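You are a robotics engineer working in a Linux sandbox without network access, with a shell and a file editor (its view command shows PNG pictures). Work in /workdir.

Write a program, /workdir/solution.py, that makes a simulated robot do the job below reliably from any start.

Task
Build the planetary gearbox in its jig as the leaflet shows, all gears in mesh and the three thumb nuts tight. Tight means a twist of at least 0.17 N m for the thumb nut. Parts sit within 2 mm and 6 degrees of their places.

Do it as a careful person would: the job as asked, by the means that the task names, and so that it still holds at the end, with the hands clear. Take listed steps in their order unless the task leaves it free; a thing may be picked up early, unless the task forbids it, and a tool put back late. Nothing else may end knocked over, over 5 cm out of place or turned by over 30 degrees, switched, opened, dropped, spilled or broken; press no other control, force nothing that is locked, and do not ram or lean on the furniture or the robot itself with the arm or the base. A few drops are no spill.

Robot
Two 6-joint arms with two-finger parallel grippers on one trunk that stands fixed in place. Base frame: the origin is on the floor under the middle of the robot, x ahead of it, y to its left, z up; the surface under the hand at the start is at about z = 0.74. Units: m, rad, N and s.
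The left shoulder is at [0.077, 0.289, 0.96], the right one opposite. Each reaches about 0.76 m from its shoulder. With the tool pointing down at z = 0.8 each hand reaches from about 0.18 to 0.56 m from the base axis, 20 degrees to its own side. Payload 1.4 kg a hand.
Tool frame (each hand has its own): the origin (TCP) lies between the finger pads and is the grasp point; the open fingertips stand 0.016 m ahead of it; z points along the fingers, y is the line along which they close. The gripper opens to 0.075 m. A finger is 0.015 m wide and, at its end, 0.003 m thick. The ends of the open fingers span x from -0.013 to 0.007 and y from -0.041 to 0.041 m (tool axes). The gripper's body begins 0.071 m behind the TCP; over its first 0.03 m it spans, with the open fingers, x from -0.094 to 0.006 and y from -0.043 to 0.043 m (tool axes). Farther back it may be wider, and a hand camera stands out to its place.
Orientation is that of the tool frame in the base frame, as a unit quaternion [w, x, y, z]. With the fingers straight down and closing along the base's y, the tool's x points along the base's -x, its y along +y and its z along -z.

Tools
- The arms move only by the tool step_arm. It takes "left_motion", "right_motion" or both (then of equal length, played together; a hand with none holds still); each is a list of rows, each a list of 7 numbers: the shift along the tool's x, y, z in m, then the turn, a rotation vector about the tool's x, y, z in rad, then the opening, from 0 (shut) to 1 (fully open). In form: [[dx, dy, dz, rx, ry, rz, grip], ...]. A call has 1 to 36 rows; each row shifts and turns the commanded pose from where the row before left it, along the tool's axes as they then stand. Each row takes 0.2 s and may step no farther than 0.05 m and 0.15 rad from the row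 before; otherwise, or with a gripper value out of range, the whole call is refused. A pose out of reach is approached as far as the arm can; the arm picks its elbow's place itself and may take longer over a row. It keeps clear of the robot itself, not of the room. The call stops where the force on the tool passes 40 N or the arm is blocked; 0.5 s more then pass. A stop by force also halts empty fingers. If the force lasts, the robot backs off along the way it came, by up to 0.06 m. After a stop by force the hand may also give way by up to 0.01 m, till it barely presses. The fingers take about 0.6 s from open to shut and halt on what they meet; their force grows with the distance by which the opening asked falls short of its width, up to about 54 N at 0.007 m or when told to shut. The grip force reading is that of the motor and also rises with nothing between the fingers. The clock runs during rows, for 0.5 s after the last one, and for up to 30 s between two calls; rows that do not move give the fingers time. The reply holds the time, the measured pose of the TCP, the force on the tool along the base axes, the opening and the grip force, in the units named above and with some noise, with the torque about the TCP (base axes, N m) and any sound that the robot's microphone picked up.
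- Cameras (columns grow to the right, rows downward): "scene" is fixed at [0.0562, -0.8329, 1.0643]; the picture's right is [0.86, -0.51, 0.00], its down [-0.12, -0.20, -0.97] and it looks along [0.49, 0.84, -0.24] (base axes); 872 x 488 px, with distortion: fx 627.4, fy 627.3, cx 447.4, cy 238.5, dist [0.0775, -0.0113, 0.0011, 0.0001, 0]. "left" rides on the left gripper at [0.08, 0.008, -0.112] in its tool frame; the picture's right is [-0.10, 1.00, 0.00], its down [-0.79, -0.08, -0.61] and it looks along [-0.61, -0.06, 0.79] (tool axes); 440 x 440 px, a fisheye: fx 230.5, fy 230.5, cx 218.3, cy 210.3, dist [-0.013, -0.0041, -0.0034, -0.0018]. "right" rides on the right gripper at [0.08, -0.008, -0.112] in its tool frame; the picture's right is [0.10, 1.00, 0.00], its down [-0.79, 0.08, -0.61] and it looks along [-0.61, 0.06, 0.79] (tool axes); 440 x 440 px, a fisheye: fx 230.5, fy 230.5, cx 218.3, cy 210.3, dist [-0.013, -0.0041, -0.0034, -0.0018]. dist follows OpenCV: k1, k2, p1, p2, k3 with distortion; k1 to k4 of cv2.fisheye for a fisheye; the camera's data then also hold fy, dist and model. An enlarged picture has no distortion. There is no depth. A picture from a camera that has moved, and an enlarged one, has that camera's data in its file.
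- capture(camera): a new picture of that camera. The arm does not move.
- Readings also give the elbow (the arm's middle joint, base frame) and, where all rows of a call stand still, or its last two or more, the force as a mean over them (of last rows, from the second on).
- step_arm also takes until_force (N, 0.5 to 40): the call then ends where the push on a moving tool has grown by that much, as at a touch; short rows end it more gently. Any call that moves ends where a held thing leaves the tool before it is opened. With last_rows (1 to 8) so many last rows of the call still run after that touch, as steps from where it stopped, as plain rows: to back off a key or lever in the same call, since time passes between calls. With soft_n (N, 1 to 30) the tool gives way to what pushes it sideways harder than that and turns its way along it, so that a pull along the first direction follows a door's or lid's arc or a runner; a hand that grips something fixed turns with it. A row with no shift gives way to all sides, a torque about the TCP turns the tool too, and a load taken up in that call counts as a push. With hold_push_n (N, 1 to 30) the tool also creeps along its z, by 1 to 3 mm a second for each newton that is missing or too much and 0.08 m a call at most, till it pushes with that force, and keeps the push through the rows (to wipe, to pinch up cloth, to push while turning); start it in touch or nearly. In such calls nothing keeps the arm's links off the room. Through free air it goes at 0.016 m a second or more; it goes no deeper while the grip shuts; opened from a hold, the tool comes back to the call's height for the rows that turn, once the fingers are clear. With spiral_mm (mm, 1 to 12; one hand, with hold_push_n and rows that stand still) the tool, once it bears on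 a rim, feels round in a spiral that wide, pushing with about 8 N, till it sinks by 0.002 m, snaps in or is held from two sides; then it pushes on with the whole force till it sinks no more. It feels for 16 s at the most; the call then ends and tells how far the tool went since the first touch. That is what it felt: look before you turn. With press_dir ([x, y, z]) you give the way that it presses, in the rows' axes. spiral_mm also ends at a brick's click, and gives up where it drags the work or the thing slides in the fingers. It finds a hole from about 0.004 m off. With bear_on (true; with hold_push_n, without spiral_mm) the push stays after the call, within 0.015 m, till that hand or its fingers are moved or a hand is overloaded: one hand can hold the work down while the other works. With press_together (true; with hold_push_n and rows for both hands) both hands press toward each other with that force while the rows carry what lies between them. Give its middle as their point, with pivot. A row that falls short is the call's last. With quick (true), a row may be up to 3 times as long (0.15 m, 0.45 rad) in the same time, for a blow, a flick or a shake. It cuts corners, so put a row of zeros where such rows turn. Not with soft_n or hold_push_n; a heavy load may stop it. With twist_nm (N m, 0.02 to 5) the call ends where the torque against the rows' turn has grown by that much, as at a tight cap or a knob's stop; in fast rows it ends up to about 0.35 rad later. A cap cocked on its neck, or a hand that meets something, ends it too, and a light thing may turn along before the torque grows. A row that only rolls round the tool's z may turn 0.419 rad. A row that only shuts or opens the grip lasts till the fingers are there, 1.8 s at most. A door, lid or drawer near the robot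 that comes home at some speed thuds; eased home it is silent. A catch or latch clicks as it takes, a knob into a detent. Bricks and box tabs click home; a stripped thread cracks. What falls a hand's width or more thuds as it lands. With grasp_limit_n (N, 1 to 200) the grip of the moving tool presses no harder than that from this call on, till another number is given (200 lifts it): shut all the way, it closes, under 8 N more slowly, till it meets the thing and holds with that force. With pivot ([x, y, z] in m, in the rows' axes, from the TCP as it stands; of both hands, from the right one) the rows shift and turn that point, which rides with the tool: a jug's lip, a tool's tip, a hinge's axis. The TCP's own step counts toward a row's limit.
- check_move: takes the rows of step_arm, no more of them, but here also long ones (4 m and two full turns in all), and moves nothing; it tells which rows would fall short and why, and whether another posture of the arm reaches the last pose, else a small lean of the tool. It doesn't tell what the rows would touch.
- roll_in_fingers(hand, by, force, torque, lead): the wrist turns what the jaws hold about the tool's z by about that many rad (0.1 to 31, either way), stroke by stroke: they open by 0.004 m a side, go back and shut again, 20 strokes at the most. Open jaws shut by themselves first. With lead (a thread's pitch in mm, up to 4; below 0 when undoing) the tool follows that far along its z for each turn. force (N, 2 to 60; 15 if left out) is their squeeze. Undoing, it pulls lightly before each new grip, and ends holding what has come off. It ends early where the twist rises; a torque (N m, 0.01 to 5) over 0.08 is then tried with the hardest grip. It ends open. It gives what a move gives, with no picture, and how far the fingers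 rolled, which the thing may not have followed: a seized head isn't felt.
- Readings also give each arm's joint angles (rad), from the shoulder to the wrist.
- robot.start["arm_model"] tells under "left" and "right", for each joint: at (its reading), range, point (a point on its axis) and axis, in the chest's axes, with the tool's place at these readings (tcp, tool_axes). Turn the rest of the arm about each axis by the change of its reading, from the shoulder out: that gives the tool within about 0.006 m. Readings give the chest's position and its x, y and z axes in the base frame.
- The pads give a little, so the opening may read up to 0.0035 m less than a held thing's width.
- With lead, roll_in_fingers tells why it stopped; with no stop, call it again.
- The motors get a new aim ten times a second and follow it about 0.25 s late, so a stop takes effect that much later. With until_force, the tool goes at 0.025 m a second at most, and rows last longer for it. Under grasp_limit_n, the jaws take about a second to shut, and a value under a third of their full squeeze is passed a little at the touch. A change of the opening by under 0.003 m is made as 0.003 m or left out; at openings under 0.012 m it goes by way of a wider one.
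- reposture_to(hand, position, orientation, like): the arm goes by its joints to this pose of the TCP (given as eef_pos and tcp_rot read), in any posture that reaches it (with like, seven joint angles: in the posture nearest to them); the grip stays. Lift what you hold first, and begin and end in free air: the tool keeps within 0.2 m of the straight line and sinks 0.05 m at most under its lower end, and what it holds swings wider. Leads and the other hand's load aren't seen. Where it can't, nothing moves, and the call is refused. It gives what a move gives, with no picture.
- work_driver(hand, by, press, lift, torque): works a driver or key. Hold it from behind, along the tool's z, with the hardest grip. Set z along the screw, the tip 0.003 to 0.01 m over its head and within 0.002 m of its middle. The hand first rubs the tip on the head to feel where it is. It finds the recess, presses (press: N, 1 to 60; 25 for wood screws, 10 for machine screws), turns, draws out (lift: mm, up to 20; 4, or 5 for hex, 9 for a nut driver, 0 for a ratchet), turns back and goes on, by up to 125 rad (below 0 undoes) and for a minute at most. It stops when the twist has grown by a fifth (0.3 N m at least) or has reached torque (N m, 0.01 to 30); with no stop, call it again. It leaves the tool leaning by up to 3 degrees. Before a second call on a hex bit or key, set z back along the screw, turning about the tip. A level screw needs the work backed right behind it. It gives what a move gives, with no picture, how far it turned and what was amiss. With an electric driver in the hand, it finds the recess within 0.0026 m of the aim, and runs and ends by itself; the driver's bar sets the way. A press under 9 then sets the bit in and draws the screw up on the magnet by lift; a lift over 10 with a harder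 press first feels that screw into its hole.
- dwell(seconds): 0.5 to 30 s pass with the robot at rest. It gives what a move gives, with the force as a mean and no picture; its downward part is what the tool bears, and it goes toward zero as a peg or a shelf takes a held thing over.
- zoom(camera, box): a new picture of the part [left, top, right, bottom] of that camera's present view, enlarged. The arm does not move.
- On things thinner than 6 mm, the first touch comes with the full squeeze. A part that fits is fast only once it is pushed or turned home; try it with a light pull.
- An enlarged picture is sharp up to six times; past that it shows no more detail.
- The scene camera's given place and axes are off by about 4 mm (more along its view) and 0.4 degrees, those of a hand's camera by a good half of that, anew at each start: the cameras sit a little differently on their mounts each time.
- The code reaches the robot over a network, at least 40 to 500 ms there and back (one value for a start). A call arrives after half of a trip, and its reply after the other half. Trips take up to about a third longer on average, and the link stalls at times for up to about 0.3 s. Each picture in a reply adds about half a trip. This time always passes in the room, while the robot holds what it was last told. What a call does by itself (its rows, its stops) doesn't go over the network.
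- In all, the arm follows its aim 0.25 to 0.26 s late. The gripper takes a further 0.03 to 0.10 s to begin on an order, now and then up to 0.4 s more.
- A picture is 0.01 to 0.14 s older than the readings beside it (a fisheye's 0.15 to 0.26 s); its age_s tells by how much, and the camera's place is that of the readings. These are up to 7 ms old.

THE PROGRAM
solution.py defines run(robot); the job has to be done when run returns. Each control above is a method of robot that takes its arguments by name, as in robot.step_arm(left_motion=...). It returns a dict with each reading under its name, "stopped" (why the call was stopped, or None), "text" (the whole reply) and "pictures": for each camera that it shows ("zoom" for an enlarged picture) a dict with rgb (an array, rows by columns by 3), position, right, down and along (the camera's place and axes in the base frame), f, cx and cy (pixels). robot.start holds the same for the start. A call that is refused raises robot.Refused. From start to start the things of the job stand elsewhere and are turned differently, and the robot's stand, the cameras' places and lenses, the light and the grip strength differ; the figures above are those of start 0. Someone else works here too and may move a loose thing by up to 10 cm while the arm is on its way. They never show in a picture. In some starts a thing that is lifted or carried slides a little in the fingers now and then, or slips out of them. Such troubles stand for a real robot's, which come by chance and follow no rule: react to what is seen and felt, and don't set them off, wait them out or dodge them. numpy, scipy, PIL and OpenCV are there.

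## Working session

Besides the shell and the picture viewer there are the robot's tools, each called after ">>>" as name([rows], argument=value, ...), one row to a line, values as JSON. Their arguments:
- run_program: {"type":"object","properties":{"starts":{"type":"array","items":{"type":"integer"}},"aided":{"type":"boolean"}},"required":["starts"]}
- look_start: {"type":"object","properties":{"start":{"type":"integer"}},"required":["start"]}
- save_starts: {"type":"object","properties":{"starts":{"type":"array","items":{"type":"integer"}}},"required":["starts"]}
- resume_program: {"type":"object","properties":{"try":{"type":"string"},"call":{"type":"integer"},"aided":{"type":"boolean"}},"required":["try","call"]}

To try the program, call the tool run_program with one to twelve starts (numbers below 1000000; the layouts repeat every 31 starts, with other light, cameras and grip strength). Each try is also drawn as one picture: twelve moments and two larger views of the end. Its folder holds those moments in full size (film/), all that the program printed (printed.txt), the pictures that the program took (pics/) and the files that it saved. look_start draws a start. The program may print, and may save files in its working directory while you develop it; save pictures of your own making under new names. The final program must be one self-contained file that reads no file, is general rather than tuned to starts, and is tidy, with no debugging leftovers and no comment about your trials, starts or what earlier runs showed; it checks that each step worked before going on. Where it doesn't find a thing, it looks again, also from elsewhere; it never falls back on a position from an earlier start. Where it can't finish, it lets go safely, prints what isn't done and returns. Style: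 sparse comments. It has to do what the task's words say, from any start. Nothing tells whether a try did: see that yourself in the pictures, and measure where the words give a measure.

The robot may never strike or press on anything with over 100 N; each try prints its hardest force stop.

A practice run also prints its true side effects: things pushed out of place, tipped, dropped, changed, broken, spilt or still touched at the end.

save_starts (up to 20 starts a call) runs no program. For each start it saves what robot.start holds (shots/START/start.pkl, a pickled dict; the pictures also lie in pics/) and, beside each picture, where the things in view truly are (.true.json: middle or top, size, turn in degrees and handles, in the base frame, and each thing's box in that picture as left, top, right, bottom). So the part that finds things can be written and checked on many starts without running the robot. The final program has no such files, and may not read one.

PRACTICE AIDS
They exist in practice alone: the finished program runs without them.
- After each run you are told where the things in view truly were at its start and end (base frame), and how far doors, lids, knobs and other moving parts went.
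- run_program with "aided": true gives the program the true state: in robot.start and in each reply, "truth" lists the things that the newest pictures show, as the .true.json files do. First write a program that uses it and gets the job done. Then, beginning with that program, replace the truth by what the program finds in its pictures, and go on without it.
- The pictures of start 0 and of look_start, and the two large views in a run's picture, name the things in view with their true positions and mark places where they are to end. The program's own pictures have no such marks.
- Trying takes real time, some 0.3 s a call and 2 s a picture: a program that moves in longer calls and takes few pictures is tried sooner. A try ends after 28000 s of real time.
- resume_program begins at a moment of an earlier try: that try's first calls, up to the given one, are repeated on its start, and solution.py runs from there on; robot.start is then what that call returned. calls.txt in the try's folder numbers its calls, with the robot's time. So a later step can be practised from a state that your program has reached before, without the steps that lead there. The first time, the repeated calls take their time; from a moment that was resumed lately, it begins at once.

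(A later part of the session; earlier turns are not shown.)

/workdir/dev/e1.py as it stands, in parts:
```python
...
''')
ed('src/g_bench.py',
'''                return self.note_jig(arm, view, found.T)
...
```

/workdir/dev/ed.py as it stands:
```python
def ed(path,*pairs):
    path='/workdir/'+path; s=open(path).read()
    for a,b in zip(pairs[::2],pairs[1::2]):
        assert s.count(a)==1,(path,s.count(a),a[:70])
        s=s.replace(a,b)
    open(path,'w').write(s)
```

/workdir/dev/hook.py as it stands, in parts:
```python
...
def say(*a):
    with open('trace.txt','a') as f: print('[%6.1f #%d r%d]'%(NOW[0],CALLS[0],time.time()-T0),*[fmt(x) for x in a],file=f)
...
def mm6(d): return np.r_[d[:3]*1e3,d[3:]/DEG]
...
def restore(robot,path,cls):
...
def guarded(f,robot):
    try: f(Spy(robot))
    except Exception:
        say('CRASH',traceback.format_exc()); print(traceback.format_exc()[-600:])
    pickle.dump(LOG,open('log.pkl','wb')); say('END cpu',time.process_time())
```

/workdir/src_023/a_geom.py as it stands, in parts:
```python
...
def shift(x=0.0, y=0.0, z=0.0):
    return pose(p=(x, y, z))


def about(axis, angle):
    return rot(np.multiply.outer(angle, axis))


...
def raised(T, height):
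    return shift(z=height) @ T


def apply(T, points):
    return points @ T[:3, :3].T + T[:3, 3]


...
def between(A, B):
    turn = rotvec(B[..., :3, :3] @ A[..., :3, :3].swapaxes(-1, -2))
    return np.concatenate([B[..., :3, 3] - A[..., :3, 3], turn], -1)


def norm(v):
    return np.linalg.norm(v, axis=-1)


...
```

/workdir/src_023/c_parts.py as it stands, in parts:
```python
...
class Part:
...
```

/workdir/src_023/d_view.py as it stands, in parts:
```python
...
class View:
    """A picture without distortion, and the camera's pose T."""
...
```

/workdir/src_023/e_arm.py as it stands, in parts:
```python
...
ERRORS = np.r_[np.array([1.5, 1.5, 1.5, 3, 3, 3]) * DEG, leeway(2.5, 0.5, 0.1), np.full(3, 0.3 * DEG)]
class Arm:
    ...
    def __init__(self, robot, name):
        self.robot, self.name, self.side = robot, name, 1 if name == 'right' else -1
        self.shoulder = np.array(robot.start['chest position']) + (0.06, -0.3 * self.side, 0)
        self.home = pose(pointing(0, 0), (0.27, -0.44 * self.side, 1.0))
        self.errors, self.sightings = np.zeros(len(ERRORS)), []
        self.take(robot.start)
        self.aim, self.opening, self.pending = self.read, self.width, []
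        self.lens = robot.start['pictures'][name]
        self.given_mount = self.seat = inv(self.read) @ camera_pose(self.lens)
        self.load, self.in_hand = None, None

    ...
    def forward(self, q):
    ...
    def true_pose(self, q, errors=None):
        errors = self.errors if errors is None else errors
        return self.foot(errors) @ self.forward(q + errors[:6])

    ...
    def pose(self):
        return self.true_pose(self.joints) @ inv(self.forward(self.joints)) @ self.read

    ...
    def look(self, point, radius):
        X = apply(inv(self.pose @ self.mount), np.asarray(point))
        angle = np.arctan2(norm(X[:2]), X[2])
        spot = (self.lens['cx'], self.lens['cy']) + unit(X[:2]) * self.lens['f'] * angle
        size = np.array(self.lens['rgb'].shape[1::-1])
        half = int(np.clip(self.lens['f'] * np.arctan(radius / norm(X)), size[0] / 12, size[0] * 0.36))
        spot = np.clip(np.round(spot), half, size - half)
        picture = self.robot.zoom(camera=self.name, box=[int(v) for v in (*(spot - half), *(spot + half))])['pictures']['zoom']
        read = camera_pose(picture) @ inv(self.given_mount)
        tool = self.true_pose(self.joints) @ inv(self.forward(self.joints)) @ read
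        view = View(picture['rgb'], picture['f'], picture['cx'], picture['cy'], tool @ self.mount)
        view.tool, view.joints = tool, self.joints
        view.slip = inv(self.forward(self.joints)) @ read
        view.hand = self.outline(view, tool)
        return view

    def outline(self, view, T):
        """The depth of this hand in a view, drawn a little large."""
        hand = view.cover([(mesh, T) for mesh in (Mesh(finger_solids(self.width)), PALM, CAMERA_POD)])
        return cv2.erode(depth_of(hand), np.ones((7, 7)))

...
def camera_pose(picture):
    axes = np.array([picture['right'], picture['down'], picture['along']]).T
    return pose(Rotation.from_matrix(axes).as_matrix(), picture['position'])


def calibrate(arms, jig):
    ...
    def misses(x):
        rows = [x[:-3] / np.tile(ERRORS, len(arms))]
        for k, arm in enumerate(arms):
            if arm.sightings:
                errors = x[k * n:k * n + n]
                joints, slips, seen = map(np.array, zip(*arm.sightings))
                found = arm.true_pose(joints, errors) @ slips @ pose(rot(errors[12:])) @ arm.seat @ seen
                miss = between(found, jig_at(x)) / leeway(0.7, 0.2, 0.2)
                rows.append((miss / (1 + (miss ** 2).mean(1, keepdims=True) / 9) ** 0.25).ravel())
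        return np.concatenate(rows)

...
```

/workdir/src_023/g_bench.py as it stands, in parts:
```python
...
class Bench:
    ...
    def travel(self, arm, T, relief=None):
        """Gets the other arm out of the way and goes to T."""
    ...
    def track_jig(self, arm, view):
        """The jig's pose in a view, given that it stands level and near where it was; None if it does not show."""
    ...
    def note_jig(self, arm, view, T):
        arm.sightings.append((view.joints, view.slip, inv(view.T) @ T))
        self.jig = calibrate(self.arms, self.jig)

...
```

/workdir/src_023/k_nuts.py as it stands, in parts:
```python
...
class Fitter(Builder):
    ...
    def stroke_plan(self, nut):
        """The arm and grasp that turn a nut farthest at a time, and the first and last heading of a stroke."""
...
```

>>> run_program(starts=[0], aided=true)

```text
start 0: the program ran to its end; ended at 20 s after 24 calls; force stops 0; side effects: none; picture: runs/024_start0/film.png
truly, at the start (base frame, m): output bearing middle [0.363, -0.307, 0.758], turned -96.0 degrees; output carrier middle [0.615, -0.1, 0.772], turned 86.0 degrees; middle carrier middle [0.48, -0.227, 0.77], turned -110.0 degrees; middle sun gear middle [0.373, 0.047, 0.768], turned 140.0 degrees; input sun gear middle [0.388, -0.019, 0.77], turned 109.0 degrees; planet gear middle [0.445, 0.346, 0.746], turned -27.0 degrees; planet gear middle [0.505, 0.306, 0.76], turned 88.0 degrees; planet gear middle [0.397, 0.248, 0.76], turned 176.0 degrees; planet gear middle [0.384, 0.31, 0.76], turned 31.0 degrees; planet gear middle [0.454, 0.265, 0.76], turned 156.0 degrees; planet gear middle [0.435, 0.132, 0.76], turned 73.0 degrees; ring gear middle [0.61, 0.285, 0.764], turned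 135.0 degrees; ring gear middle [0.556, 0.119, 0.764], turned -94.0 degrees; gearbox spider middle [0.563, -0.308, 0.767], turned -82.0 degrees; hand crank middle [0.409, -0.158, 0.768], turned 48.0 degrees; thumb nut middle [0.369, -0.39, 0.75], turned 114.0 degrees
truly, at the end (base frame, m): output bearing middle [0.363, -0.307, 0.758], turned -96.0 degrees; output carrier middle [0.615, -0.1, 0.772], turned 86.0 degrees; middle carrier middle [0.48, -0.227, 0.77], turned -110.0 degrees; middle sun gear middle [0.373, 0.047, 0.768], turned 140.0 degrees; input sun gear middle [0.388, -0.019, 0.77], turned 109.0 degrees; planet gear middle [0.445, 0.346, 0.746], turned -27.0 degrees; planet gear middle [0.505, 0.306, 0.76], turned 88.0 degrees; planet gear middle [0.397, 0.248, 0.76], turned 176.0 degrees; planet gear middle [0.384, 0.31, 0.76], turned 31.0 degrees; planet gear middle [0.454, 0.265, 0.76], turned 156.0 degrees; planet gear middle [0.435, 0.132, 0.76], turned 73.0 degrees; ring gear middle [0.61, 0.285, 0.764], turned 135.0 degrees; ring gear middle [0.556, 0.119, 0.764], turned -94.0 degrees; gearbox spider middle [0.563, -0.308, 0.767], turned -82.0 degrees; hand crank middle [0.409, -0.158, 0.768], turned 48.0 degrees; thumb nut middle [0.369, -0.39, 0.75], turned 114.0 degrees
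9772] [-0.002, 0.377, 0.926, 0.004] [ 0.2397 -0.0953  1.0889] [  78.98   -7.09 -111.22] [-30.5  -27.76  81.11] [ 0.4761 -0.3764 -0.7948]
1 [0.3014, -0.1443, 0.9773] [-0.003, 0.7, 0.714, 0.002] [ 0.293  -0.0657  1.0891] [  79.54   -6.99 -111.23] [-30.55 -27.77  81.15] [ 0.0696 -0.6026 -0.795 ]
1 [0.3014, -0.1443, 0.9773] [-0.003, 0.7, 0.714, 0.002] [ 0.293  -0.0657  1.0891] [  79.54   -6.99 -111.23] [-30.55 -27.77  81.15] [ 0.0696 -0.6026 -0.795 ]
1 [0.3014, -0.1443, 0.9773] [-0.003, 0.7, 0.714, 0.002] [ 0.293  -0.0657  1.0891] [  79.54   -6.99 -111.23] [-30.55 -27.77  81.15] [ 0.0696 -0.6026 -0.795 ]
2 [0.301, -0.1445, 0.9779] [0.001, 0.382, 0.924, 0.005] [ 0.2391 -0.0945  1.0889] [  79.36   -7.2  -110.92] [-30.56 -27.75  81.1 ] [ 0.4778 -0.3817 -0.7912]
2 [0.301, -0.1445, 0.9779] [0.001, 0.382, 0.924, 0.005] [ 0.2394 -0.0946  1.0889] [  79.07   -7.06 -110.92] [-30.52 -27.76  81.11] [ 0.4773 -0.3819 -0.7914]
2 [0.3012, -0.1445, 0.9779] [0.001, 0.382, 0.924, 0.005] [ 0.2394 -0.0946  1.0889] [  79.21   -7.2  -110.92] [-30.52 -27.76  81.11] [ 0.4773 -0.3819 -0.7914]
3 [0.3023, -0.1429, 0.9787] [0.005, 0.002, 1.0, 0.005] [ 0.2226 -0.1515  1.0888] [  78.56   -7.81 -110.97] [-30.48 -27.68  81.17] [ 0.6161  0.0642 -0.785 ]
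3 [0.3023, -0.1429, 0.9787] [0.005, 0.002, 1.0, 0.005] [ 0.2226 -0.1515  1.0888] [  78.56   -7.81 -110.97] [-30.44 -27.69  81.17] [ 0.6159  0.0638 -0.7852]
3 [0.3021, -0.143, 0.9786] [0.004, 0.002, 1.0, 0.004] [ 0.2226 -0.1515  1.0888] [  78.58   -7.93 -110.9 ] [-30.62 -27.7   81.19] [ 0.6159  0.0638 -0.7852]
4 [0.3016, -0.1441, 0.9774] [0.003, -0.379, 0.926, 0.003] [ 0.2508 -0.2057  1.0878] [  78.55   -7.94 -111.04] [-30.45 -27.65  81.26] [ 0.3947  0.4737 -0.7873]
4 [0.3016, -0.1441, 0.9774] [0.003, -0.379, 0.926, 0.003] [ 0.2508 -0.2057  1.0878] [  78.55   -7.94 -111.04] [-30.46 -27.65  81.26] [ 0.3948  0.4738 -0.7872]
4 [0.3016, -0.144, 0.9774] [0.003, -0.379, 0.926, 0.003] [ 0.2508 -0.2057  1.0878] [  78.62   -8.01 -111.05] [-30.46 -27.65  81.26] [ 0.3948  0.4738 -0.7872]
5 [0.3024, -0.1436, 0.9768] [0.003, -0.702, 0.712, 0.002] [ 0.3093 -0.2243  1.0871] [  79.81   -8.19 -110.86] [-30.57 -27.69  81.15] [-0.0501  0.6152 -0.7868]
5 [0.3024, -0.1436, 0.9768] [0.003, -0.702, 0.712, 0.002] [ 0.3091 -0.2244  1.0869] [  79.92   -7.99 -110.66] [-30.59 -27.61  81.16] [-0.051   0.6146 -0.7872]
5 [0.3015, -0.1447, 0.9763] [0.003, -0.702, 0.712, 0.002] [ 0.3091 -0.2244  1.0869] [  78.8    -8.88 -111.15] [-30.59 -27.61  81.16] [-0.051   0.6146 -0.7872]
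```

```bash
cd /workdir; head -c 1800 runs/024_start0/printed.txt
```

```text
start [0.3016, -0.1441, 0.9777] [0.002, -0.001, 1.0, 0.003] [ 0.2228 -0.1527  1.0884] [  78.37   -7.78 -111.06] [-30.54 -27.62  81.23] [ 0.6109  0.0657 -0.7889]
['stopped', 'text', '1.83 times; it has an f, cx and cy of its own', 'truth', 'pictures'] ['position', 'right', 'down', 'along', 'f', 'cx', 'cy', 'age_s', 'rgb'] 1.83 times; it has an f, cx and cy of its own ['stopped', 'text', 'time', 'left_eef_pos', 'left_tcp_rot', 'left_wrist_force', 'left_ft_torque', 'left_width', 'left_gripper_force', 'left_joint angles', 'left_elbow', 'right_eef_pos', 'right_tcp_rot', 'right_wrist_force', 'right_ft_torque', 'right_width', 'right_gripper_force', 'right_joint angles', 'right_elbow', "right joints allow a turn about the tool's z of", 'chest position', 'chest axes', 'truth', 'pictures'] []
0 [0.3012, -0.1443, 0.9774] [-0.002, 0.377, 0.926, 0.005] [ 0.2397 -0.0953  1.0889] [  79.07   -7.03 -110.97] [-30.45 -27.86  81.08] [ 0.4762 -0.3763 -0.7948]
0 [0.3012, -0.1443, 0.9774] [-0.002, 0.377, 0.926, 0.005] [ 0.2397 -0.0953  1.0889] [  79.07   -7.03 -110.97] [-30.44 -27.87  81.07] [ 0.4761 -0.3764 -0.7948]
0 [0.3011, -0.1444, 0.9772] [-0.002, 0.377, 0.926, 0.004] [ 0.2397 -0.0953  1.0889] [  78.98   -7.09 -111.22] [-30.5  -27.76  81.11] [ 0.4761 -0.3764 -0.7948]
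1 [0.3014, -0.1443, 0.9773] [-0.003, 0.7, 0.714, 0.002] [ 0.293  -0.0657  1.0891] [  79.54   -6.99 -111.23] [-30.55 -27.77  81.15] [ 0.0696 -0.6026 -0.795 ]
1 [0.3014, -0.1443, 0.9773] [-0.003, 0.7, 0.714, 0.002] [ 0.293  -0.0657  1.0891] [  79.54   -6.99 -111.23] [-30.55 -27.77  81.15] [ 0.0696 -0.6026 -0.795 ]
1 [0.3014, -0.1443, 0.9773] [-0.003, 0.7, 0.714, 0.002] [ 0.293  -0.0657  1.0891] [  79.54   -6.99 -111.23] [-30.55 -27.77  81.15] [ 0.0696 -0.6026 -0.795 ]
2 [0.301, -0.1445, 0.9779] [0.001, 0.382, 0.924, 0.005] [ 
```

```bash
cd /workdir; grep CHECKPOINT runs/023_start0/trace.txt | tail -4; grep CHECKPOINT runs/023_start5/trace.txt | tail -3; cat dev/exp9.py; sed -n '150,230p' dev/hook.py; cat dev/ed.py; ls dev
```

```text
[ 684.7 #524 r1585] CHECKPOINT 12 524
[ 721.5 #551 r1657] CHECKPOINT 13 551
[ 952.8 #677 r2618] CHECKPOINT 14 677
[1207.8 #830 r3588] CHECKPOINT 15 830
[1533.9 #1107 r5097] CHECKPOINT 15 1107
[1922.9 #1397 r6590] CHECKPOINT 16 1397
[1956.4 #1425 r6698] CHECKPOINT 17 1425
def main(robot):
    if 'MOCK_STATE' not in os.environ: return real_run(robot)
    b=restore(robot,'',Fitter)
    for step in STEPS[len(b.built):int(os.environ.get('UPTO',99))]: b.put_in(step)
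    stand_back(b)
def run(robot): guarded(main,robot)
    try: r=o(self,arm,part,hold,width)
    except Trouble: say(' NOT PICKED','width %.1f'%(arm.width*1e3)); raise
    say(' picked' if r else ' NOT PICKED','width %.1f'%(arm.width*1e3),mm6(between(part.T@hold,arm.pose)),arm.force); return r
@wrap_(Arm,'lower')
def _(o,self,T,*a):
    s=mm6(between(T,self.pose)); h=o(self,T,*a); say(' lower',s,'->',mm6(between(T,self.pose)),'F',self.force); return h
@wrap_(Builder,'wiggle')
def _(o,self,arm,P,r):
    o(self,arm,P,r); say(' WIGGLE',r*1e3,mm6(between(P@inv(arm.in_hand),arm.pose)),'F',arm.force)
@wrap_(Builder,'choose')
def _(o,self,arm,step,*a):
    g,d=o(self,arm,step,*a); T=self.jig@g@inv(arm.in_hand)
    say(' goal',np.r_[g[:3,3]*1e3,yaw_of(step.kind.upward(g))/DEG],'drop',d*1e3,'lean %.0f'%(np.arccos(-T[2,2])/DEG),'slack',arm.slack(T)); return g,d
@wrap_(Builder,'confirm')
def _(o,self,arm,step,part,goal):
    r=o(self,arm,step,part,goal); T=nearest_twin(part.kind,inv(self.jig)@PLACED[0],goal)
    say('PLACED' if r else 'MISPLACED',part.kind.name,mm6(between(goal,T))); return r
PLACED=[None]
@wrap_(Handler,'placed')
def _(o,*a):
    PLACED[0]=o(*a); return PLACED[0]
@wrap_(Handler,'set_down')
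def _(o,self,arm,*a):
    say('SET DOWN',arm.load.kind.name); return o(self,arm,*a)
@wrap_(Handler,'release')
def _(o,self,arm):
    say(' release tilt %.0f'%(tilt_of(arm.load.kind.upward(arm.pose@arm.in_hand))/DEG),'lean %.0f'%(np.arccos(-arm.pose[2,2])/DEG)); return o(self,arm)
@wrap_(Fitter,'attempt')
def _(o,self,step,*a):
    if NOW[0]>2700: raise Defeat('dev time cap')
    try: return o(self,step,*a)
    except Trouble as e: say('TROUBLE',e); raise
    except ValueError: say('CRASH caught',traceback.format_exc()); raise
@wrap_(Fitter,'gauge')
def _(o,self,arm,nut):
    r=o(self,arm,nut); b=max(FITS[-6:],key=lambda f:f.score); n=keep('nut',LASTVIEW[0],[(NUT.mesh,b.T)],jig=self.jig); T=inv(self.jig)@b.T
    say('NUT v%d'%n,b.score,'z %.2f'%(T[2,3]*1e3),(T-nut.T)[:2,3]*1e3,'tilt %.1f'%(tilt_of(T)/DEG),'jig',self.jig[:2,3]*1e3); return r
@wrap_(Builder,'put_in')
def _(o,self,step):
    i=len(self.built); say('=== STEP',i,step.kind.name); o(self,step); checkpoint(self,str(i))
@wrap_(Scout,'survey')
def _(o,self,kinds,near=None):
    say('SURVEY',[k.name for k in kinds] if kinds is not KIT else 'all'); o(self,kinds,near); say('lacking',[(k.name,self.lacking(k)) for k in KIT if self.lacking(k)])
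    if kinds is KIT: checkpoint(self,'s')
real_run=run
def guarded(f,robot):
    try: f(Spy(robot))
    except Exception:
        say('CRASH',traceback.format_exc()); print(traceback.format_exc()[-600:])
    pickle.dump(LOG,open('log.pkl','wb')); say('END cpu',time.process_time())
def ed(path,*pairs):
    path='/workdir/'+path; s=open(path).read()
    for a,b in zip(pairs[::2],pairs[1::2]):
        assert s.count(a)==1,(path,s.count(a),a[:70])
        s=s.replace(a,b)
    open(path,'w').write(s)
a.png
a2.png
a3.png
b.png
base0.py
build.sh
cal0.pkl
calib.py
creep.py
data.py
e1.py
ed.py
exp1.py
exp10.py
exp2.py
exp3.py
exp4.py
exp5.py
exp6.py
exp7.py
exp8.py
exp9.py
feas.py
hook.py
jigposes.pkl
lint.py
mock.py
models.py
mont.py
multi.py
o1.txt
o2.txt
poses_2.pkl
poses_3.pkl
show.py
t1.py
t10.py
t11.py
t12.py
t13.py
t14.py
t15.py
t16.py
t17.py
t18.py
t19.py
t2.py
t20.py
t21.py
t22.py
t23.py
t24.py
t25.py
t26.py
t27.py
t28.py
t29.py
t3.py
t30.py
t31.py
t32.py
t33.py
t34.py
t35.py
t36.py
t37.py
t38.py
t39.py
t4.py
t40.py
t41.py
t42.py
t43.py
t44.py
t5.py
t6.py
t7.py
t8.py
t9.py
tf.sh
tn.sh
tq.sh
tr.sh
truth.py
vis.py
why.py
why2.py
```

```bash
cd /workdir; cat src/j_build.py
```

```text
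# ---------------------------------------------------------------- putting parts in

class Step:
    """A part to put in: its height in the jig, and from there up: its first fit, its free height, its longest fall."""

    def __init__(self, kind, height, entry, drop, free=None, turn=0):
        self.kind, self.height, self.entry, self.drop = kind, height * MM, entry * MM, drop * MM
        self.hover, self.turn = ((free or entry) + 9) * MM, turn * DEG


STEPS = ([Step(BEARING, -6, 6, 3.5), Step(OUTPUT_CARRIER, 2, 20, 8), Step(MIDDLE_SUN, 7.3, 9.5, 4)]
         + [Step(PLANET, 7.25, 13, 6.5)] * 3
         + [Step(RING, 0, 54, 11), Step(MIDDLE_CARRIER, 20.7, 4.6, 1, free=14.6), Step(INPUT_SUN, 25.1, 10.2, 4)]
         + [Step(PLANET, 25.3, 12.8, 6.5)] * 3
         + [Step(RING, 19.3, 34.7, 8.5), Step(SPIDER, 39.1, 18, 4)]
         + [Step(NUT, 50.9, 3.1, 0, turn=-30)] * 3
         + [Step(CRANK, 46.5, 10.6, 3)])
CARRIERS, SUNS = (OUTPUT_CARRIER, MIDDLE_CARRIER), (MIDDLE_SUN, INPUT_SUN)
TOOTH = 30 * DEG
DIRECT = 14      # the highest cost at which a part is put in without a regrasp


def in_place(kind, T, goal, below, above, tilt=4.5 * DEG):
    off = between(goal, nearest_twin(kind, T, goal))
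    return norm(off[:2]) < (6 if kind is PLANET else 2.5) * MM and -below < off[2] < above and norm(off[3:5]) < tilt


def on_stud(T, goal):
    """A nut that may have taken the thread; lifting it would lift the gearbox."""
    off = apply(T, NUT.mesh.middle) - apply(goal, NUT.mesh.middle)
    return norm(off[:2]) < 5 * MM and -12 * MM < off[2] < 6 * MM and tilt_of(T) < 25 * DEG


class Builder(Handler):
    def __init__(self, robot):
        super().__init__(robot)
        self.misplaced = []

    def latest(self, kinds):
        return [p for p in self.built if p.kind in kinds][-1]

    def stage(self):
        """The topmost carrier, and its sun and planets so far, as three lists."""
        firsts = [k for k, p in enumerate(self.built) if p.kind in CARRIERS]
        parts = self.built[firsts[-1]:] if firsts else []
        return [[p for p in parts if p.kind in kinds] for kinds in (CARRIERS, SUNS, [PLANET])]

    def goals(self, step):
        """All poses in the jig's axes at which the step's part belongs, with its teeth ready to mesh."""
        kind, places = step.kind, [(np.zeros(2), 0.0)]
        if kind is OUTPUT_CARRIER:
            places = [(np.zeros(2), a * DEG) for a in range(0, 120, 10)]
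        elif kind in SUNS:
            carrier = self.latest(CARRIERS)
            places = [(carrier.T[:2, 3] / 2, 4 * yaw_of(carrier.T) + a) for a in (0, TOOTH)]
        elif kind is MIDDLE_CARRIER:
            sun = self.latest(SUNS)
            places = [(sun.T[:2, 3] / 2, yaw_of(sun.T) + a * DEG) for a in (0, 60)]
        elif kind is CRANK:
            places = [(np.zeros(2), yaw_of(self.latest(SUNS).T) + a * DEG) for a in range(30, 390, 60)]
        elif kind is NUT:
            places = [(polar(STUD_CIRCLE * MM, a), 0.0) for a in THIRDS]
        elif kind is PLANET:
            carrier, sun = self.latest(CARRIERS), self.latest(SUNS)
            places = [(carrier.T[:2, 3] / 2 + polar(PIN_CIRCLE * MM, a), 2 * a - yaw_of(sun.T) + TOOTH / 2)
                      for a in yaw_of(carrier.T) + THIRDS]
        poses = [pose(about(EZ, a), (*at, step.height)) for at, a in places]
        poses = [T for T in poses if not any(p.kind is kind and norm(p.T[:3, 3] - T[:3, 3]) < 0.012 for p in self.built)]
        return (np.array(poses)[:, None] @ kind.turns).reshape(-1, 4, 4)

    def place_costs(self, arm, step, goals, holds, widths, relief, spare=0.0):
        """For each goal and hold: the cost of letting go there, and how far above it the hand has to stop."""
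        cost, drop = np.zeros((2, len(goals), len(holds)))
        for turn in {0, step.turn}:
            Ts = (self.jig @ goals @ spin(turn))[:, None] @ holds
            cost = np.maximum(cost, 1.5 * posture_cost(arm, Ts))
            ok = np.isfinite(cost)
            room = relief.hand_clearance(Ts[ok], np.broadcast_to(widths, ok.shape)[ok] + RELEASE_GAP)
            drop[ok] = np.maximum(drop[ok], 0.3 * MM - room)
        return cost + np.where(drop <= step.drop + spare, drop / (2.5 * MM), np.inf), drop

    def placing(self, step):
        """For each arm and each way to hold the step's part: the cost of putting it in like that."""
        grasps, relief, goals = grasps_of(step.kind), self.relief(), self.goals(step)
        costs = np.full((2, len(grasps.T)), np.inf)
        for arm, cost in zip(self.arms, costs):
            holds, widths = grasps.T[grasps.lifts_off], grasps.width[grasps.lifts_off]
            cost[grasps.lifts_off] = self.place_costs(arm, step, goals, holds, widths, relief)[0].min(0)
        return costs

    def choose(self, arm, step, stay=0.0):
        """The goal to take with the part as it is held, and the height above it at which to let go."""
        goals, hold = self.goals(step), inv(arm.in_hand)
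        goals = np.concatenate([goals, goals @ step.kind.over]) if step.kind.flips else goals
        cost, drop = self.place_costs(arm, step, goals, hold[None], arm.width + 1.5 * MM, self.relief(), 1.5 * MM)
        k = np.argmin(cost[:, 0] + stay * norm(between(self.jig @ goals @ hold, arm.pose) * (40, 40, 0, 3, 3, 3)))
        if np.isinf(cost[k, 0]):
            raise Trouble('the %s cannot be put in as it is held' % step.kind.name)
        return goals[k], drop[k, 0]

    # seeing how things stand in the jig

    def refit(self, arm, views, part, turns):
        """Corrects a built part's pose, and tells how far it has turned."""
        covers, before = [self.hidden(view, arm, [part], base=True) for view in views], part.T
        fits = [fit(views, part.mesh, self.jig @ part.T @ spin(a * DEG), leeway(1, 0.5, 10, 0.15), (10, 6, 3), covers) for a in turns]
        best = max(fits, key=lambda f: f.score)
        if best.score > 0.33 and best.count > 30:
            part.T = levelled(inv(self.jig) @ best.T, before[2, 3])
        return wrap(yaw_of(part.T) - yaw_of(before))

    def review(self, arm, side):
        """Sees how the parts of the top stage are turned."""
        carrier, sun, planets = self.stage()
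        if not carrier:
            return
        views = [arm.look(apply(self.jig @ carrier[0].T, EZ * 0.013), 0.043)] + [side] * bool(side)
        for part in sun:
            turn = self.refit(arm, views, part, range(-20, 31, 10))
            for planet in planets:
                planet.T = planet.T @ spin(-turn)
        if self.built[-1].kind in (SPIDER, NUT):
            return
        covers = [self.hidden(view, arm, carrier + planets, base=True) for view in views]

        def turned_by(angle):
            return [spin(angle) @ p.T @ spin(angle * (p.kind is PLANET)) for p in carrier + planets]

        def score(angle):
            parts = list(zip(carrier + planets, turned_by(angle)))[-3:]
            return np.mean([fit(views, p.mesh, self.jig @ T, leeway(1, 0.3, 3), (6, 3), covers).score for p, T in parts])

        if score(0) < 0.32:
            for part, T in zip(carrier + planets, turned_by(max(np.arange(-60, 60, 5) * DEG, key=score))):
                part.T = T
        for part in planets:
            self.refit(arm, views, part, (-8, 0, 8))
        if planets:
            slip = [wrap(np.arctan2(*p.T[1::-1, 3]) - yaw_of(carrier[0].T), THIRDS[1]) for p in planets]
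            carrier[0].T = carrier[0].T @ spin(np.mean(slip))
        self.refit(arm, views, carrier[0], (0,) if planets else (-6, 0, 6))

    def confirm(self, arm, step, part, goal):
        """Sees whether a part that was let go of sits in its place."""
        kind, views = part.kind, []
        for _ in range(3):
            if views:
                arm, _ = self.view_of(apply(self.jig @ goal, kind.mesh.middle), 0.17 + kind.mesh.radius, 0.06, views)
            side, middle = self.observe(arm), apply(self.jig @ goal, kind.mesh.middle)
            views.append(arm.look(middle, kind.mesh.radius * 1.25 + 0.008))
            starts = [raised(self.jig @ goal, h * MM) for h in (0, 3.5, 7, 12)]
            found = self.identify(arm, views[-1], kind, middle, kind.mesh.radius * 0.4 + 0.004, starts)
            if found:
                part.T = self.placed(arm, views[-1], side, part, found.T)
                T = nearest_twin(kind, inv(self.jig) @ part.T, goal)
                if on_stud(T, goal) if kind is NUT else in_place(kind, T, goal, 5 * MM, 2 * MM):
                    part.T = levelled(goal if kind is NUT else T, step.height)
                    self.built.append(part)
                    return True
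                if len(views) > 1:
                    self.loose.append(part)
                    self.misplaced.append(part)
                    return False
        self.lose(part, middle)

    # the moves

    def wiggle(self, arm, part_at, radius):
        """Presses lightly and feels round for the way in."""
        large, phase = arm.load.mesh.radius > 0.05, np.arange(1, 17) * np.pi / 4
        size = np.interp(np.arange(1, 17), (0, 2, 13, 16), (0, 1, 1, 0))
        swing = size * np.sin(phase * 0.8) * (1.2 if large else 8) * DEG
        steps = np.c_[polar(size * radius, phase), np.zeros((16, 3)), swing]
        steps[:, :3] += pressing(arm.pose) * (3.5 if large else 5) * MM
        arm.play(arm.forward(arm.joints_for(moved(part_at, steps) @ inv(arm.in_hand))))

    def seat(self, arm, target, radius):
        """Brings the load down to a pose; False if it will not go."""
        T, before = target @ inv(arm.in_hand), np.inf
        for _ in range(4):
            height = arm.lower(T)
            if height < 1.6 * MM or height > before - 1.5 * MM or arm.width < EMPTY:
                break
            self.wiggle(arm, raised(target, height), radius)
            before = height
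        return height < 1.6 * MM and arm.width > EMPTY

    def on_course(self, arm, target):
        """Sees whether the load has come along to a pose, and has not been pushed round in the fingers."""
        self.check_load(arm, self.observe(arm))
        limits = (4.5 * MM, 12 * DEG) if arm.load.kind is NUT else (2.8 * MM,)
        return in_place(arm.load.kind, inv(self.jig) @ arm.pose @ arm.in_hand, target, 6 * MM, *limits)

    def start_thread(self, arm, axis, least):
        """Turns the load onto its stud as far as the arm can go."""
        turns = np.linspace(least, -130 * DEG, 11)
        Ts = shift(*axis) @ spin(turns) @ shift(*-axis) @ arm.goal
        ok = np.isfinite(posture_cost(arm, Ts)) & (self.relief().hand_clearance(Ts, arm.width + 2 * RELEASE_GAP) > 1 * MM)
        ok &= [self.leaves_room(arm, T) for T in Ts]
        arm.orbit(axis, turns[np.cumprod(ok[1:]).sum()], 5 * MM, twist_nm=TWIST_STOP)

    def insert(self, arm, step):
        part = arm.load
        goal, drop = self.choose(arm, step)

        def tool(height):
            return raised(self.jig @ goal @ inv(arm.in_hand), height)

        self.travel(arm, tool(step.hover))
        for radius in np.array([1.5, 2, 2.5, 3, 3.5]) * MM:
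            side = self.observe(arm)
            self.check_load(arm, side)
            self.review(arm, side)
            goal, drop = self.choose(arm, step, 1.0)
            if norm(between(tool(step.hover), arm.pose) / leeway(12, 8, 12)) > 1:
                self.travel(arm, tool(step.hover))
                continue
            inward = shift(*-0.7 * MM * arm.pose[:3, 2] * (1, 1, 0))
            halfway = raised(goal, max(drop, step.entry - 0.011))
            arm.approach(inward @ tool(step.entry))
            self.seat(arm, inward @ self.jig @ halfway, radius)
            if self.on_course(arm, halfway) and (self.seat(arm, raised(self.jig @ goal, drop), radius) or step.turn):
                if step.turn:
                    self.start_thread(arm, (self.jig @ goal)[:3, 3], step.turn)
                self.release(arm)
                return self.confirm(arm, step, part, step.kind.upward(goal))
            arm.line(raised(arm.goal, tool(step.hover)[2, 3] - arm.goal[2, 3]), 0.01)
        raise Trouble('the %s does not go in' % part.kind.name)

    def mesh_error(self):
        """How far the top planets are turned from where the ring's teeth want them."""
        planets = self.stage()[2]
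        middle = np.mean([p.T[:2, 3] for p in planets], 0)
        errors = [yaw_of(p.T) + 2 * np.arctan2(*(p.T[:2, 3] - middle)[::-1]) - TOOTH / 2 for p in planets]
        return np.angle(np.exp(12j * np.array(errors)).sum()) / 12

    def time_gears(self):
        """Turns the sun until the planets are ready for the ring."""
        for turns in range(8):
            arm, _ = self.view_of(apply(self.jig, EZ * 0.025), 0.2, 0.06)
            self.review(arm, self.observe(arm))
            error = self.mesh_error()
            if abs(error) < (6 + turns / 2) * DEG:
                return
            sun = self.jig @ self.latest(SUNS).T
            holds = pose(pointing(np.arange(0, 360, 30)[:, None] * DEG, np.arange(0, 50, 7) * DEG)).reshape(-1, 4, 4)
            Ts = sun @ shift(z=0.025) @ holds @ shift(z=-0.011)
            costs = [posture_cost(a, Ts) + posture_cost(a, moved(Ts, np.r_[np.zeros(5), error])) for a in self.arms]
            which, k = np.unravel_index(np.argmin(costs), np.shape(costs))
            arm = self.arms[which]
            arm.opening = 0.03
            self.travel(arm, raised(Ts[k], 0.015))
            arm.line(Ts[k], 0.006)
            arm.settle(Ts[k], 1 * MM, 2 * MM)
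            arm.grip(0, 12)
            arm.orbit(sun[:3, 3], error, turn=0.04)
            arm.grip(0.03, wait=False)
            arm.line(raised(arm.goal, 0.03))

    def attempt(self, step, limit):
        """One try at a step, from whatever state the last one left; True once the part is in."""
        kind, placing = step.kind, self.placing(step)

        def bother(part):
            if part.kind is not kind or self.best_grasp(part, placing)[0] < limit:
                return 0
            return limit + min(self.righting(part)[0], 50)

        for arm in self.arms:
            if arm.load:
                self.set_down(arm, bother)
        if self.mislaid:
            (lost, where), self.mislaid = self.mislaid, None
            self.survey(lost, where)
        if not any(p.kind is kind for p in self.loose):
            self.survey([kind])
        parts = [p for p in self.loose if p.kind is kind]
        if not parts:
            raise Trouble('the %s is not to be found' % kind.name)
        for part, goal in itertools.product(parts, self.goals(step)):
            if part not in self.misplaced and alike(kind, inv(self.jig) @ part.T, goal, 0.012, 25 * DEG):
                self.loose.remove(part)
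                return self.confirm(self.view_of(part.middle, 0.17 + kind.mesh.radius, 0.06)[0], step, part, goal)
        if kind is RING and all(norm((p.T - self.jig)[:2, 3]) > 0.08 for p in parts):
            self.time_gears()
        placing = self.placing(step)
        cost, arm, *how = min((self.best_grasp(part, placing) for part in parts), key=lambda o: o[0])
        if cost >= limit and self.rearrange(parts, self.righting, bother):
            return False
        if np.isfinite(cost):
            return self.pick(arm, *how) and self.insert(arm, step)
        beside = [p for p in self.loose if p not in parts and norm(p.middle - parts[0].middle) < p.mesh.radius + 0.045]
        if not (beside and self.rearrange(beside, self.righting) or self.rearrange(parts, self.clutch, bother)):
            self.daring = min(self.daring + 2 * MM, 8 * MM)
            self.lose(parts[0], parts[0].middle)
        return False

    def put_in(self, step):
        reason, self.laid_down = 'the %s cannot be got hold of the right way' % step.kind.name, []
        for tries in range(20):
            try:
                if self.attempt(step, DIRECT + tries):
                    return
            except (Trouble, ValueError) as trouble:
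                reason = str(trouble)
        raise Defeat(reason)
```

```bash
cd /workdir/dev; python - <<'E'
from ed import ed
ed('src/e_arm.py',
"self.errors, self.sightings = np.zeros(len(ERRORS)), []","self.errors, self.sightings, self.shots = np.zeros(len(ERRORS)), [], []",
"""        read = camera_pose(picture) @ inv(self.given_mount)
        tool = self.true_pose(self.joints) @ inv(self.forward(self.joints)) @ read
        view = View(picture['rgb'], picture['f'], picture['cx'], picture['cy'], tool @ self.mount)
        view.tool, view.joints = tool, self.joints
        view.slip = inv(self.forward(self.joints)) @ read
        view.hand = self.outline(view, tool)
        return view
""",
"""        tool = self.pose @ inv(self.read) @ self.read_at(picture)
        view = View(picture['rgb'], picture['f'], picture['cx'], picture['cy'], tool @ self.mount)
        view.tool = tool
        view.hand = self.outline(view, tool)
        return view

    def read_at(self, picture):
        \"\"\"The tool's reading at a picture: its camera's place, less what that is always off from the readings.\"\"\"
        read = camera_pose(picture) @ inv(self.given_mount)
        self.shots.append(np.c_[read[:3, :3], np.eye(3), (read - self.read)[:3, 3]])
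        rows = np.vstack(self.shots)
        return shift(*-rows[-3:, :6] @ np.linalg.lstsq(rows[:, :6], rows[:, 6], rcond=0.01)[0]) @ read
""",
"""                joints, slips, seen = map(np.array, zip(*arm.sightings))
                found = arm.true_pose(joints, errors) @ slips @ pose(""",
"""                joints, seen = map(np.array, zip(*arm.sightings))
                found = arm.true_pose(joints, errors) @ pose(""")
ed('src/g_bench.py',"arm.sightings.append((view.joints, view.slip, inv(view.T) @ T))","arm.sightings.append((arm.joints, inv(view.T) @ T))")
E
cat > exp11.py <<'E'
def main(robot):
    b=restore(robot,'023_start0/state_15.pkl',Fitter)
    for u,v in ((52,0),(-26,45),(-26,-45)):
        nut=Part(NUT,shift(u*MM,v*MM,NUT_SEAT+6*MM))
        built=b.built; b.built=[p for p in built if norm((p.T-nut.T)[:2,3])>0.01 or p.kind is not NUT]
        arm,hold,first,last=b.stroke_plan(nut); b.built=built; arm.opening=NUT_OPEN
        for h in list(np.linspace(last,first,5))+list(np.linspace(first,last,5))[1:]:
            b.travel(arm,raised(pose(about(EZ,h),apply(b.jig,nut.T[:3,3]))@hold,0.018))
            T=b.track_jig(arm,arm.look(apply(b.jig,EZ*0.012),0.085))
            if T is not None: b.jig=T; say('AXIS',h/DEG,apply(T,nut.T[:3,3])*1e3,'tool-pose',mm6(between(arm.pose,LASTVIEW[0].tool)))
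def run(robot): guarded(main,robot)
E
cd ..; dev/build.sh dev/hook.py dev/exp11.py
```

```text
(no output)
```

>>> resume_program(try="023_start0", call=830, aided=true)

```text
start 0: the program ran to its end; ended at 1289 s after 55 calls; force stops 0; side effects: none; picture: runs/025_start0/film.png
truly, at the start (base frame, m): output bearing middle [0.363, -0.307, 0.758], turned -96.0 degrees; output carrier middle [0.615, -0.1, 0.772], turned 86.0 degrees; middle carrier middle [0.48, -0.227, 0.77], turned -110.0 degrees; middle sun gear middle [0.373, 0.047, 0.768], turned 140.0 degrees; input sun gear middle [0.388, -0.019, 0.77], turned 109.0 degrees; planet gear middle [0.445, 0.346, 0.746], turned -27.0 degrees; planet gear middle [0.505, 0.306, 0.76], turned 88.0 degrees; planet gear middle [0.397, 0.248, 0.76], turned 176.0 degrees; planet gear middle [0.384, 0.31, 0.76], turned 31.0 degrees; planet gear middle [0.454, 0.265, 0.76], turned 156.0 degrees; planet gear middle [0.435, 0.132, 0.76], turned 73.0 degrees; ring gear middle [0.61, 0.285, 0.764], turned 135.0 degrees; ring gear middle [0.556, 0.119, 0.764], turned -94.0 degrees; gearbox spider middle [0.563, -0.308, 0.767], turned -82.0 degrees; hand crank middle [0.409, -0.158, 0.768], turned 48.0 degrees; thumb nut middle [0.369, -0.39, 0.75], turned 114.0 degrees
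truly, at the end (base frame, m): output bearing middle [0.491, -0.03, 0.776], turned -127.0 degrees; output carrier middle [0.486, -0.03, 0.778], turned 90.0 degrees; middle carrier middle [0.495, -0.025, 0.806], turned -29.0 degrees; middle sun gear middle [0.492, -0.03, 0.799], turned 151.0 degrees; input sun gear middle [0.492, -0.03, 0.819], turned 66.0 degrees; planet gear middle [0.468, -0.03, 0.809], turned 10.0 degrees; planet gear middle [0.503, -0.051, 0.791], turned -15.0 degrees; planet gear middle [0.504, -0.05, 0.809], turned -169.0 degrees; planet gear middle [0.503, -0.009, 0.809], turned -138.0 degrees; planet gear middle [0.503, -0.009, 0.791], turned 134.0 degrees; planet gear middle [0.467, -0.03, 0.791], turned 13.0 degrees; ring gear middle [0.487, -0.023, 0.807], turned 30.0 degrees; ring gear middle [0.499, -0.03, 0.788], turned -90.0 degrees; gearbox spider middle [0.485, -0.018, 0.82], turned 30.0 degrees; hand crank middle [0.409, -0.157, 0.768], turned 48.0 degrees; thumb nut middle [0.369, -0.39, 0.75], turned 115.0 degrees
```

```bash
cd /workdir; grep -E "AXIS|SCREW|NO JIG|CRASH" -A0 runs/025_start0/trace.txt | cut -c1-150; grep -n "read_at" src/e_arm.py
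```

```text
[1209.0 #831 r3412] SCREW right pitch 35 range 96 -40 [52.0 0.0 50.6]
--
[1214.0 #833 r3418] AXIS -39.87 [540.5 -42.1 828.8] tool-pose [-0.0 -0.0 0.0 -0.2 0.2 -0.0]
--
[1216.6 #835 r3421] AXIS -5.87 [538.4 -44.4 828.2] tool-pose [-0.0 0.0 -0.1 -0.2 -0.0 -0.1]
--
[1219.2 #837 r3424] AXIS 28.13 [538.9 -44.9 828.3] tool-pose [0.2 -0.0 -0.2 -0.1 -0.0 -0.1]
--
[1221.8 #839 r3427] AXIS 62.13 [539.3 -45.2 828.3] tool-pose [0.1 0.0 -0.2 -0.0 -0.1 -0.1]
--
[1224.4 #841 r3430] AXIS 96.13 [542.1 -44.3 828.8] tool-pose [0.0 -0.1 0.1 0.2 -0.1 -0.1]
--
[1227.0 #843 r3433] AXIS 62.13 [538.5 -43.3 828.8] tool-pose [-0.0 -0.1 -0.1 0.1 -0.1 -0.0]
--
[1229.6 #845 r3436] AXIS 28.13 [538.0 -42.4 828.5] tool-pose [0.3 0.2 -0.0 -0.1 -0.1 0.0]
--
[1232.2 #847 r3439] AXIS -5.87 [537.1 -43.0 827.5] tool-pose [0.1 -0.3 -0.2 -0.2 -0.1 -0.0]
--
[1234.8 #849 r3442] AXIS -39.87 [538.6 -41.0 828.5] tool-pose [0.0 -0.3 0.0 -0.2 0.0 -0.0]
[1234.8 #849 r3442] SCREW right pitch 14 range 121 -47 [-26.0 45.0 50.6]
--
[1238.2 #851 r3446] AXIS -46.70 [462.0 6.4 830.0] tool-pose [-0.3 -0.3 0.1 -0.2 0.1 -0.0]
--
[1241.0 #853 r3449] AXIS -4.70 [461.5 3.9 829.3] tool-pose [0.1 -0.1 -0.3 -0.2 -0.1 0.0]
--
[1243.8 #855 r3452] AXIS 37.30 [461.8 2.9 829.1] tool-pose [-0.1 -0.1 -0.2 -0.0 0.0 0.0]
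--
[1246.6 #857 r3455] AXIS 79.30 [462.0 2.2 828.4] tool-pose [-0.1 0.1 0.0 -0.1 -0.0 0.0]
--
[1249.4 #859 r3458] AXIS 121.30 [463.9 3.1 828.4] tool-pose [0.1 0.2 0.3 0.1 0.0 -0.0]
--
[1252.2 #861 r3461] AXIS 79.30 [462.7 2.9 829.2] tool-pose [-0.1 -0.0 0.1 -0.1 -0.0 -0.1]
--
[1254.9 #863 r3464] AXIS 37.30 [460.9 3.5 828.8] tool-pose [-0.2 0.2 -0.0 -0.1 -0.1 -0.0]
--
[1257.7 #865 r3467] AXIS -4.70 [459.9 5.4 828.6] tool-pose [0.3 -0.1 -0.2 -0.1 0.0 -0.0]
--
[1260.5 #867 r3469] AXIS -46.70 [461.0 7.0 829.9] tool-pose [0.1 -0.0 0.2 -0.2 0.0 -0.0]
[1260.5 #867 r3470] SCREW right pitch 7 range 133 -75 [-26.0 -45.0 50.6]
--
[1263.9 #869 r3473] AXIS -75.44 [458.0 -83.5 828.4] tool-pose [-0.0 0.3 -0.2 -0.2 0.1 0.0]
--
[1267.1 #871 r3476] AXIS -23.44 [457.2 -84.8 829.3] tool-pose [0.0 0.0 -0.0 -0.2 0.1 -0.0]
--
[1270.3 #873 r3480] AXIS 28.56 [457.0 -85.7 828.6] tool-pose [-0.1 -0.2 -0.3 -0.0 -0.1 -0.0]
--
[1273.5 #875 r3483] AXIS 80.56 [458.4 -86.4 829.0] tool-pose [-0.1 -0.1 -0.1 0.1 -0.1 -0.0]
--
[1276.5 #877 r3486] AXIS 132.56 [459.5 -85.9 828.7] tool-pose [0.1 0.1 0.1 0.1 0.0 0.1]
--
[1279.5 #879 r3489] AXIS 80.56 [459.8 -88.9 828.8] tool-pose [0.1 -0.2 0.1 0.0 -0.1 0.0]
--
[1282.7 #881 r3493] AXIS 28.56 [458.4 -88.0 828.7] tool-pose [-0.1 -0.1 -0.1 -0.1 -0.1 0.0]
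--
[1286.0 #883 r3496] AXIS -23.44 [458.3 -87.1 829.6] tool-pose [0.0 -0.1 0.2 -0.2 0.1 0.0]
--
[1289.2 #885 r3499] AXIS -75.44 [458.9 -86.2 829.1] tool-pose [0.1 -0.2 0.1 -0.1 0.2 0.0]
180:        tool = self.pose @ inv(self.read) @ self.read_at(picture)
186:    def read_at(self, picture):
```

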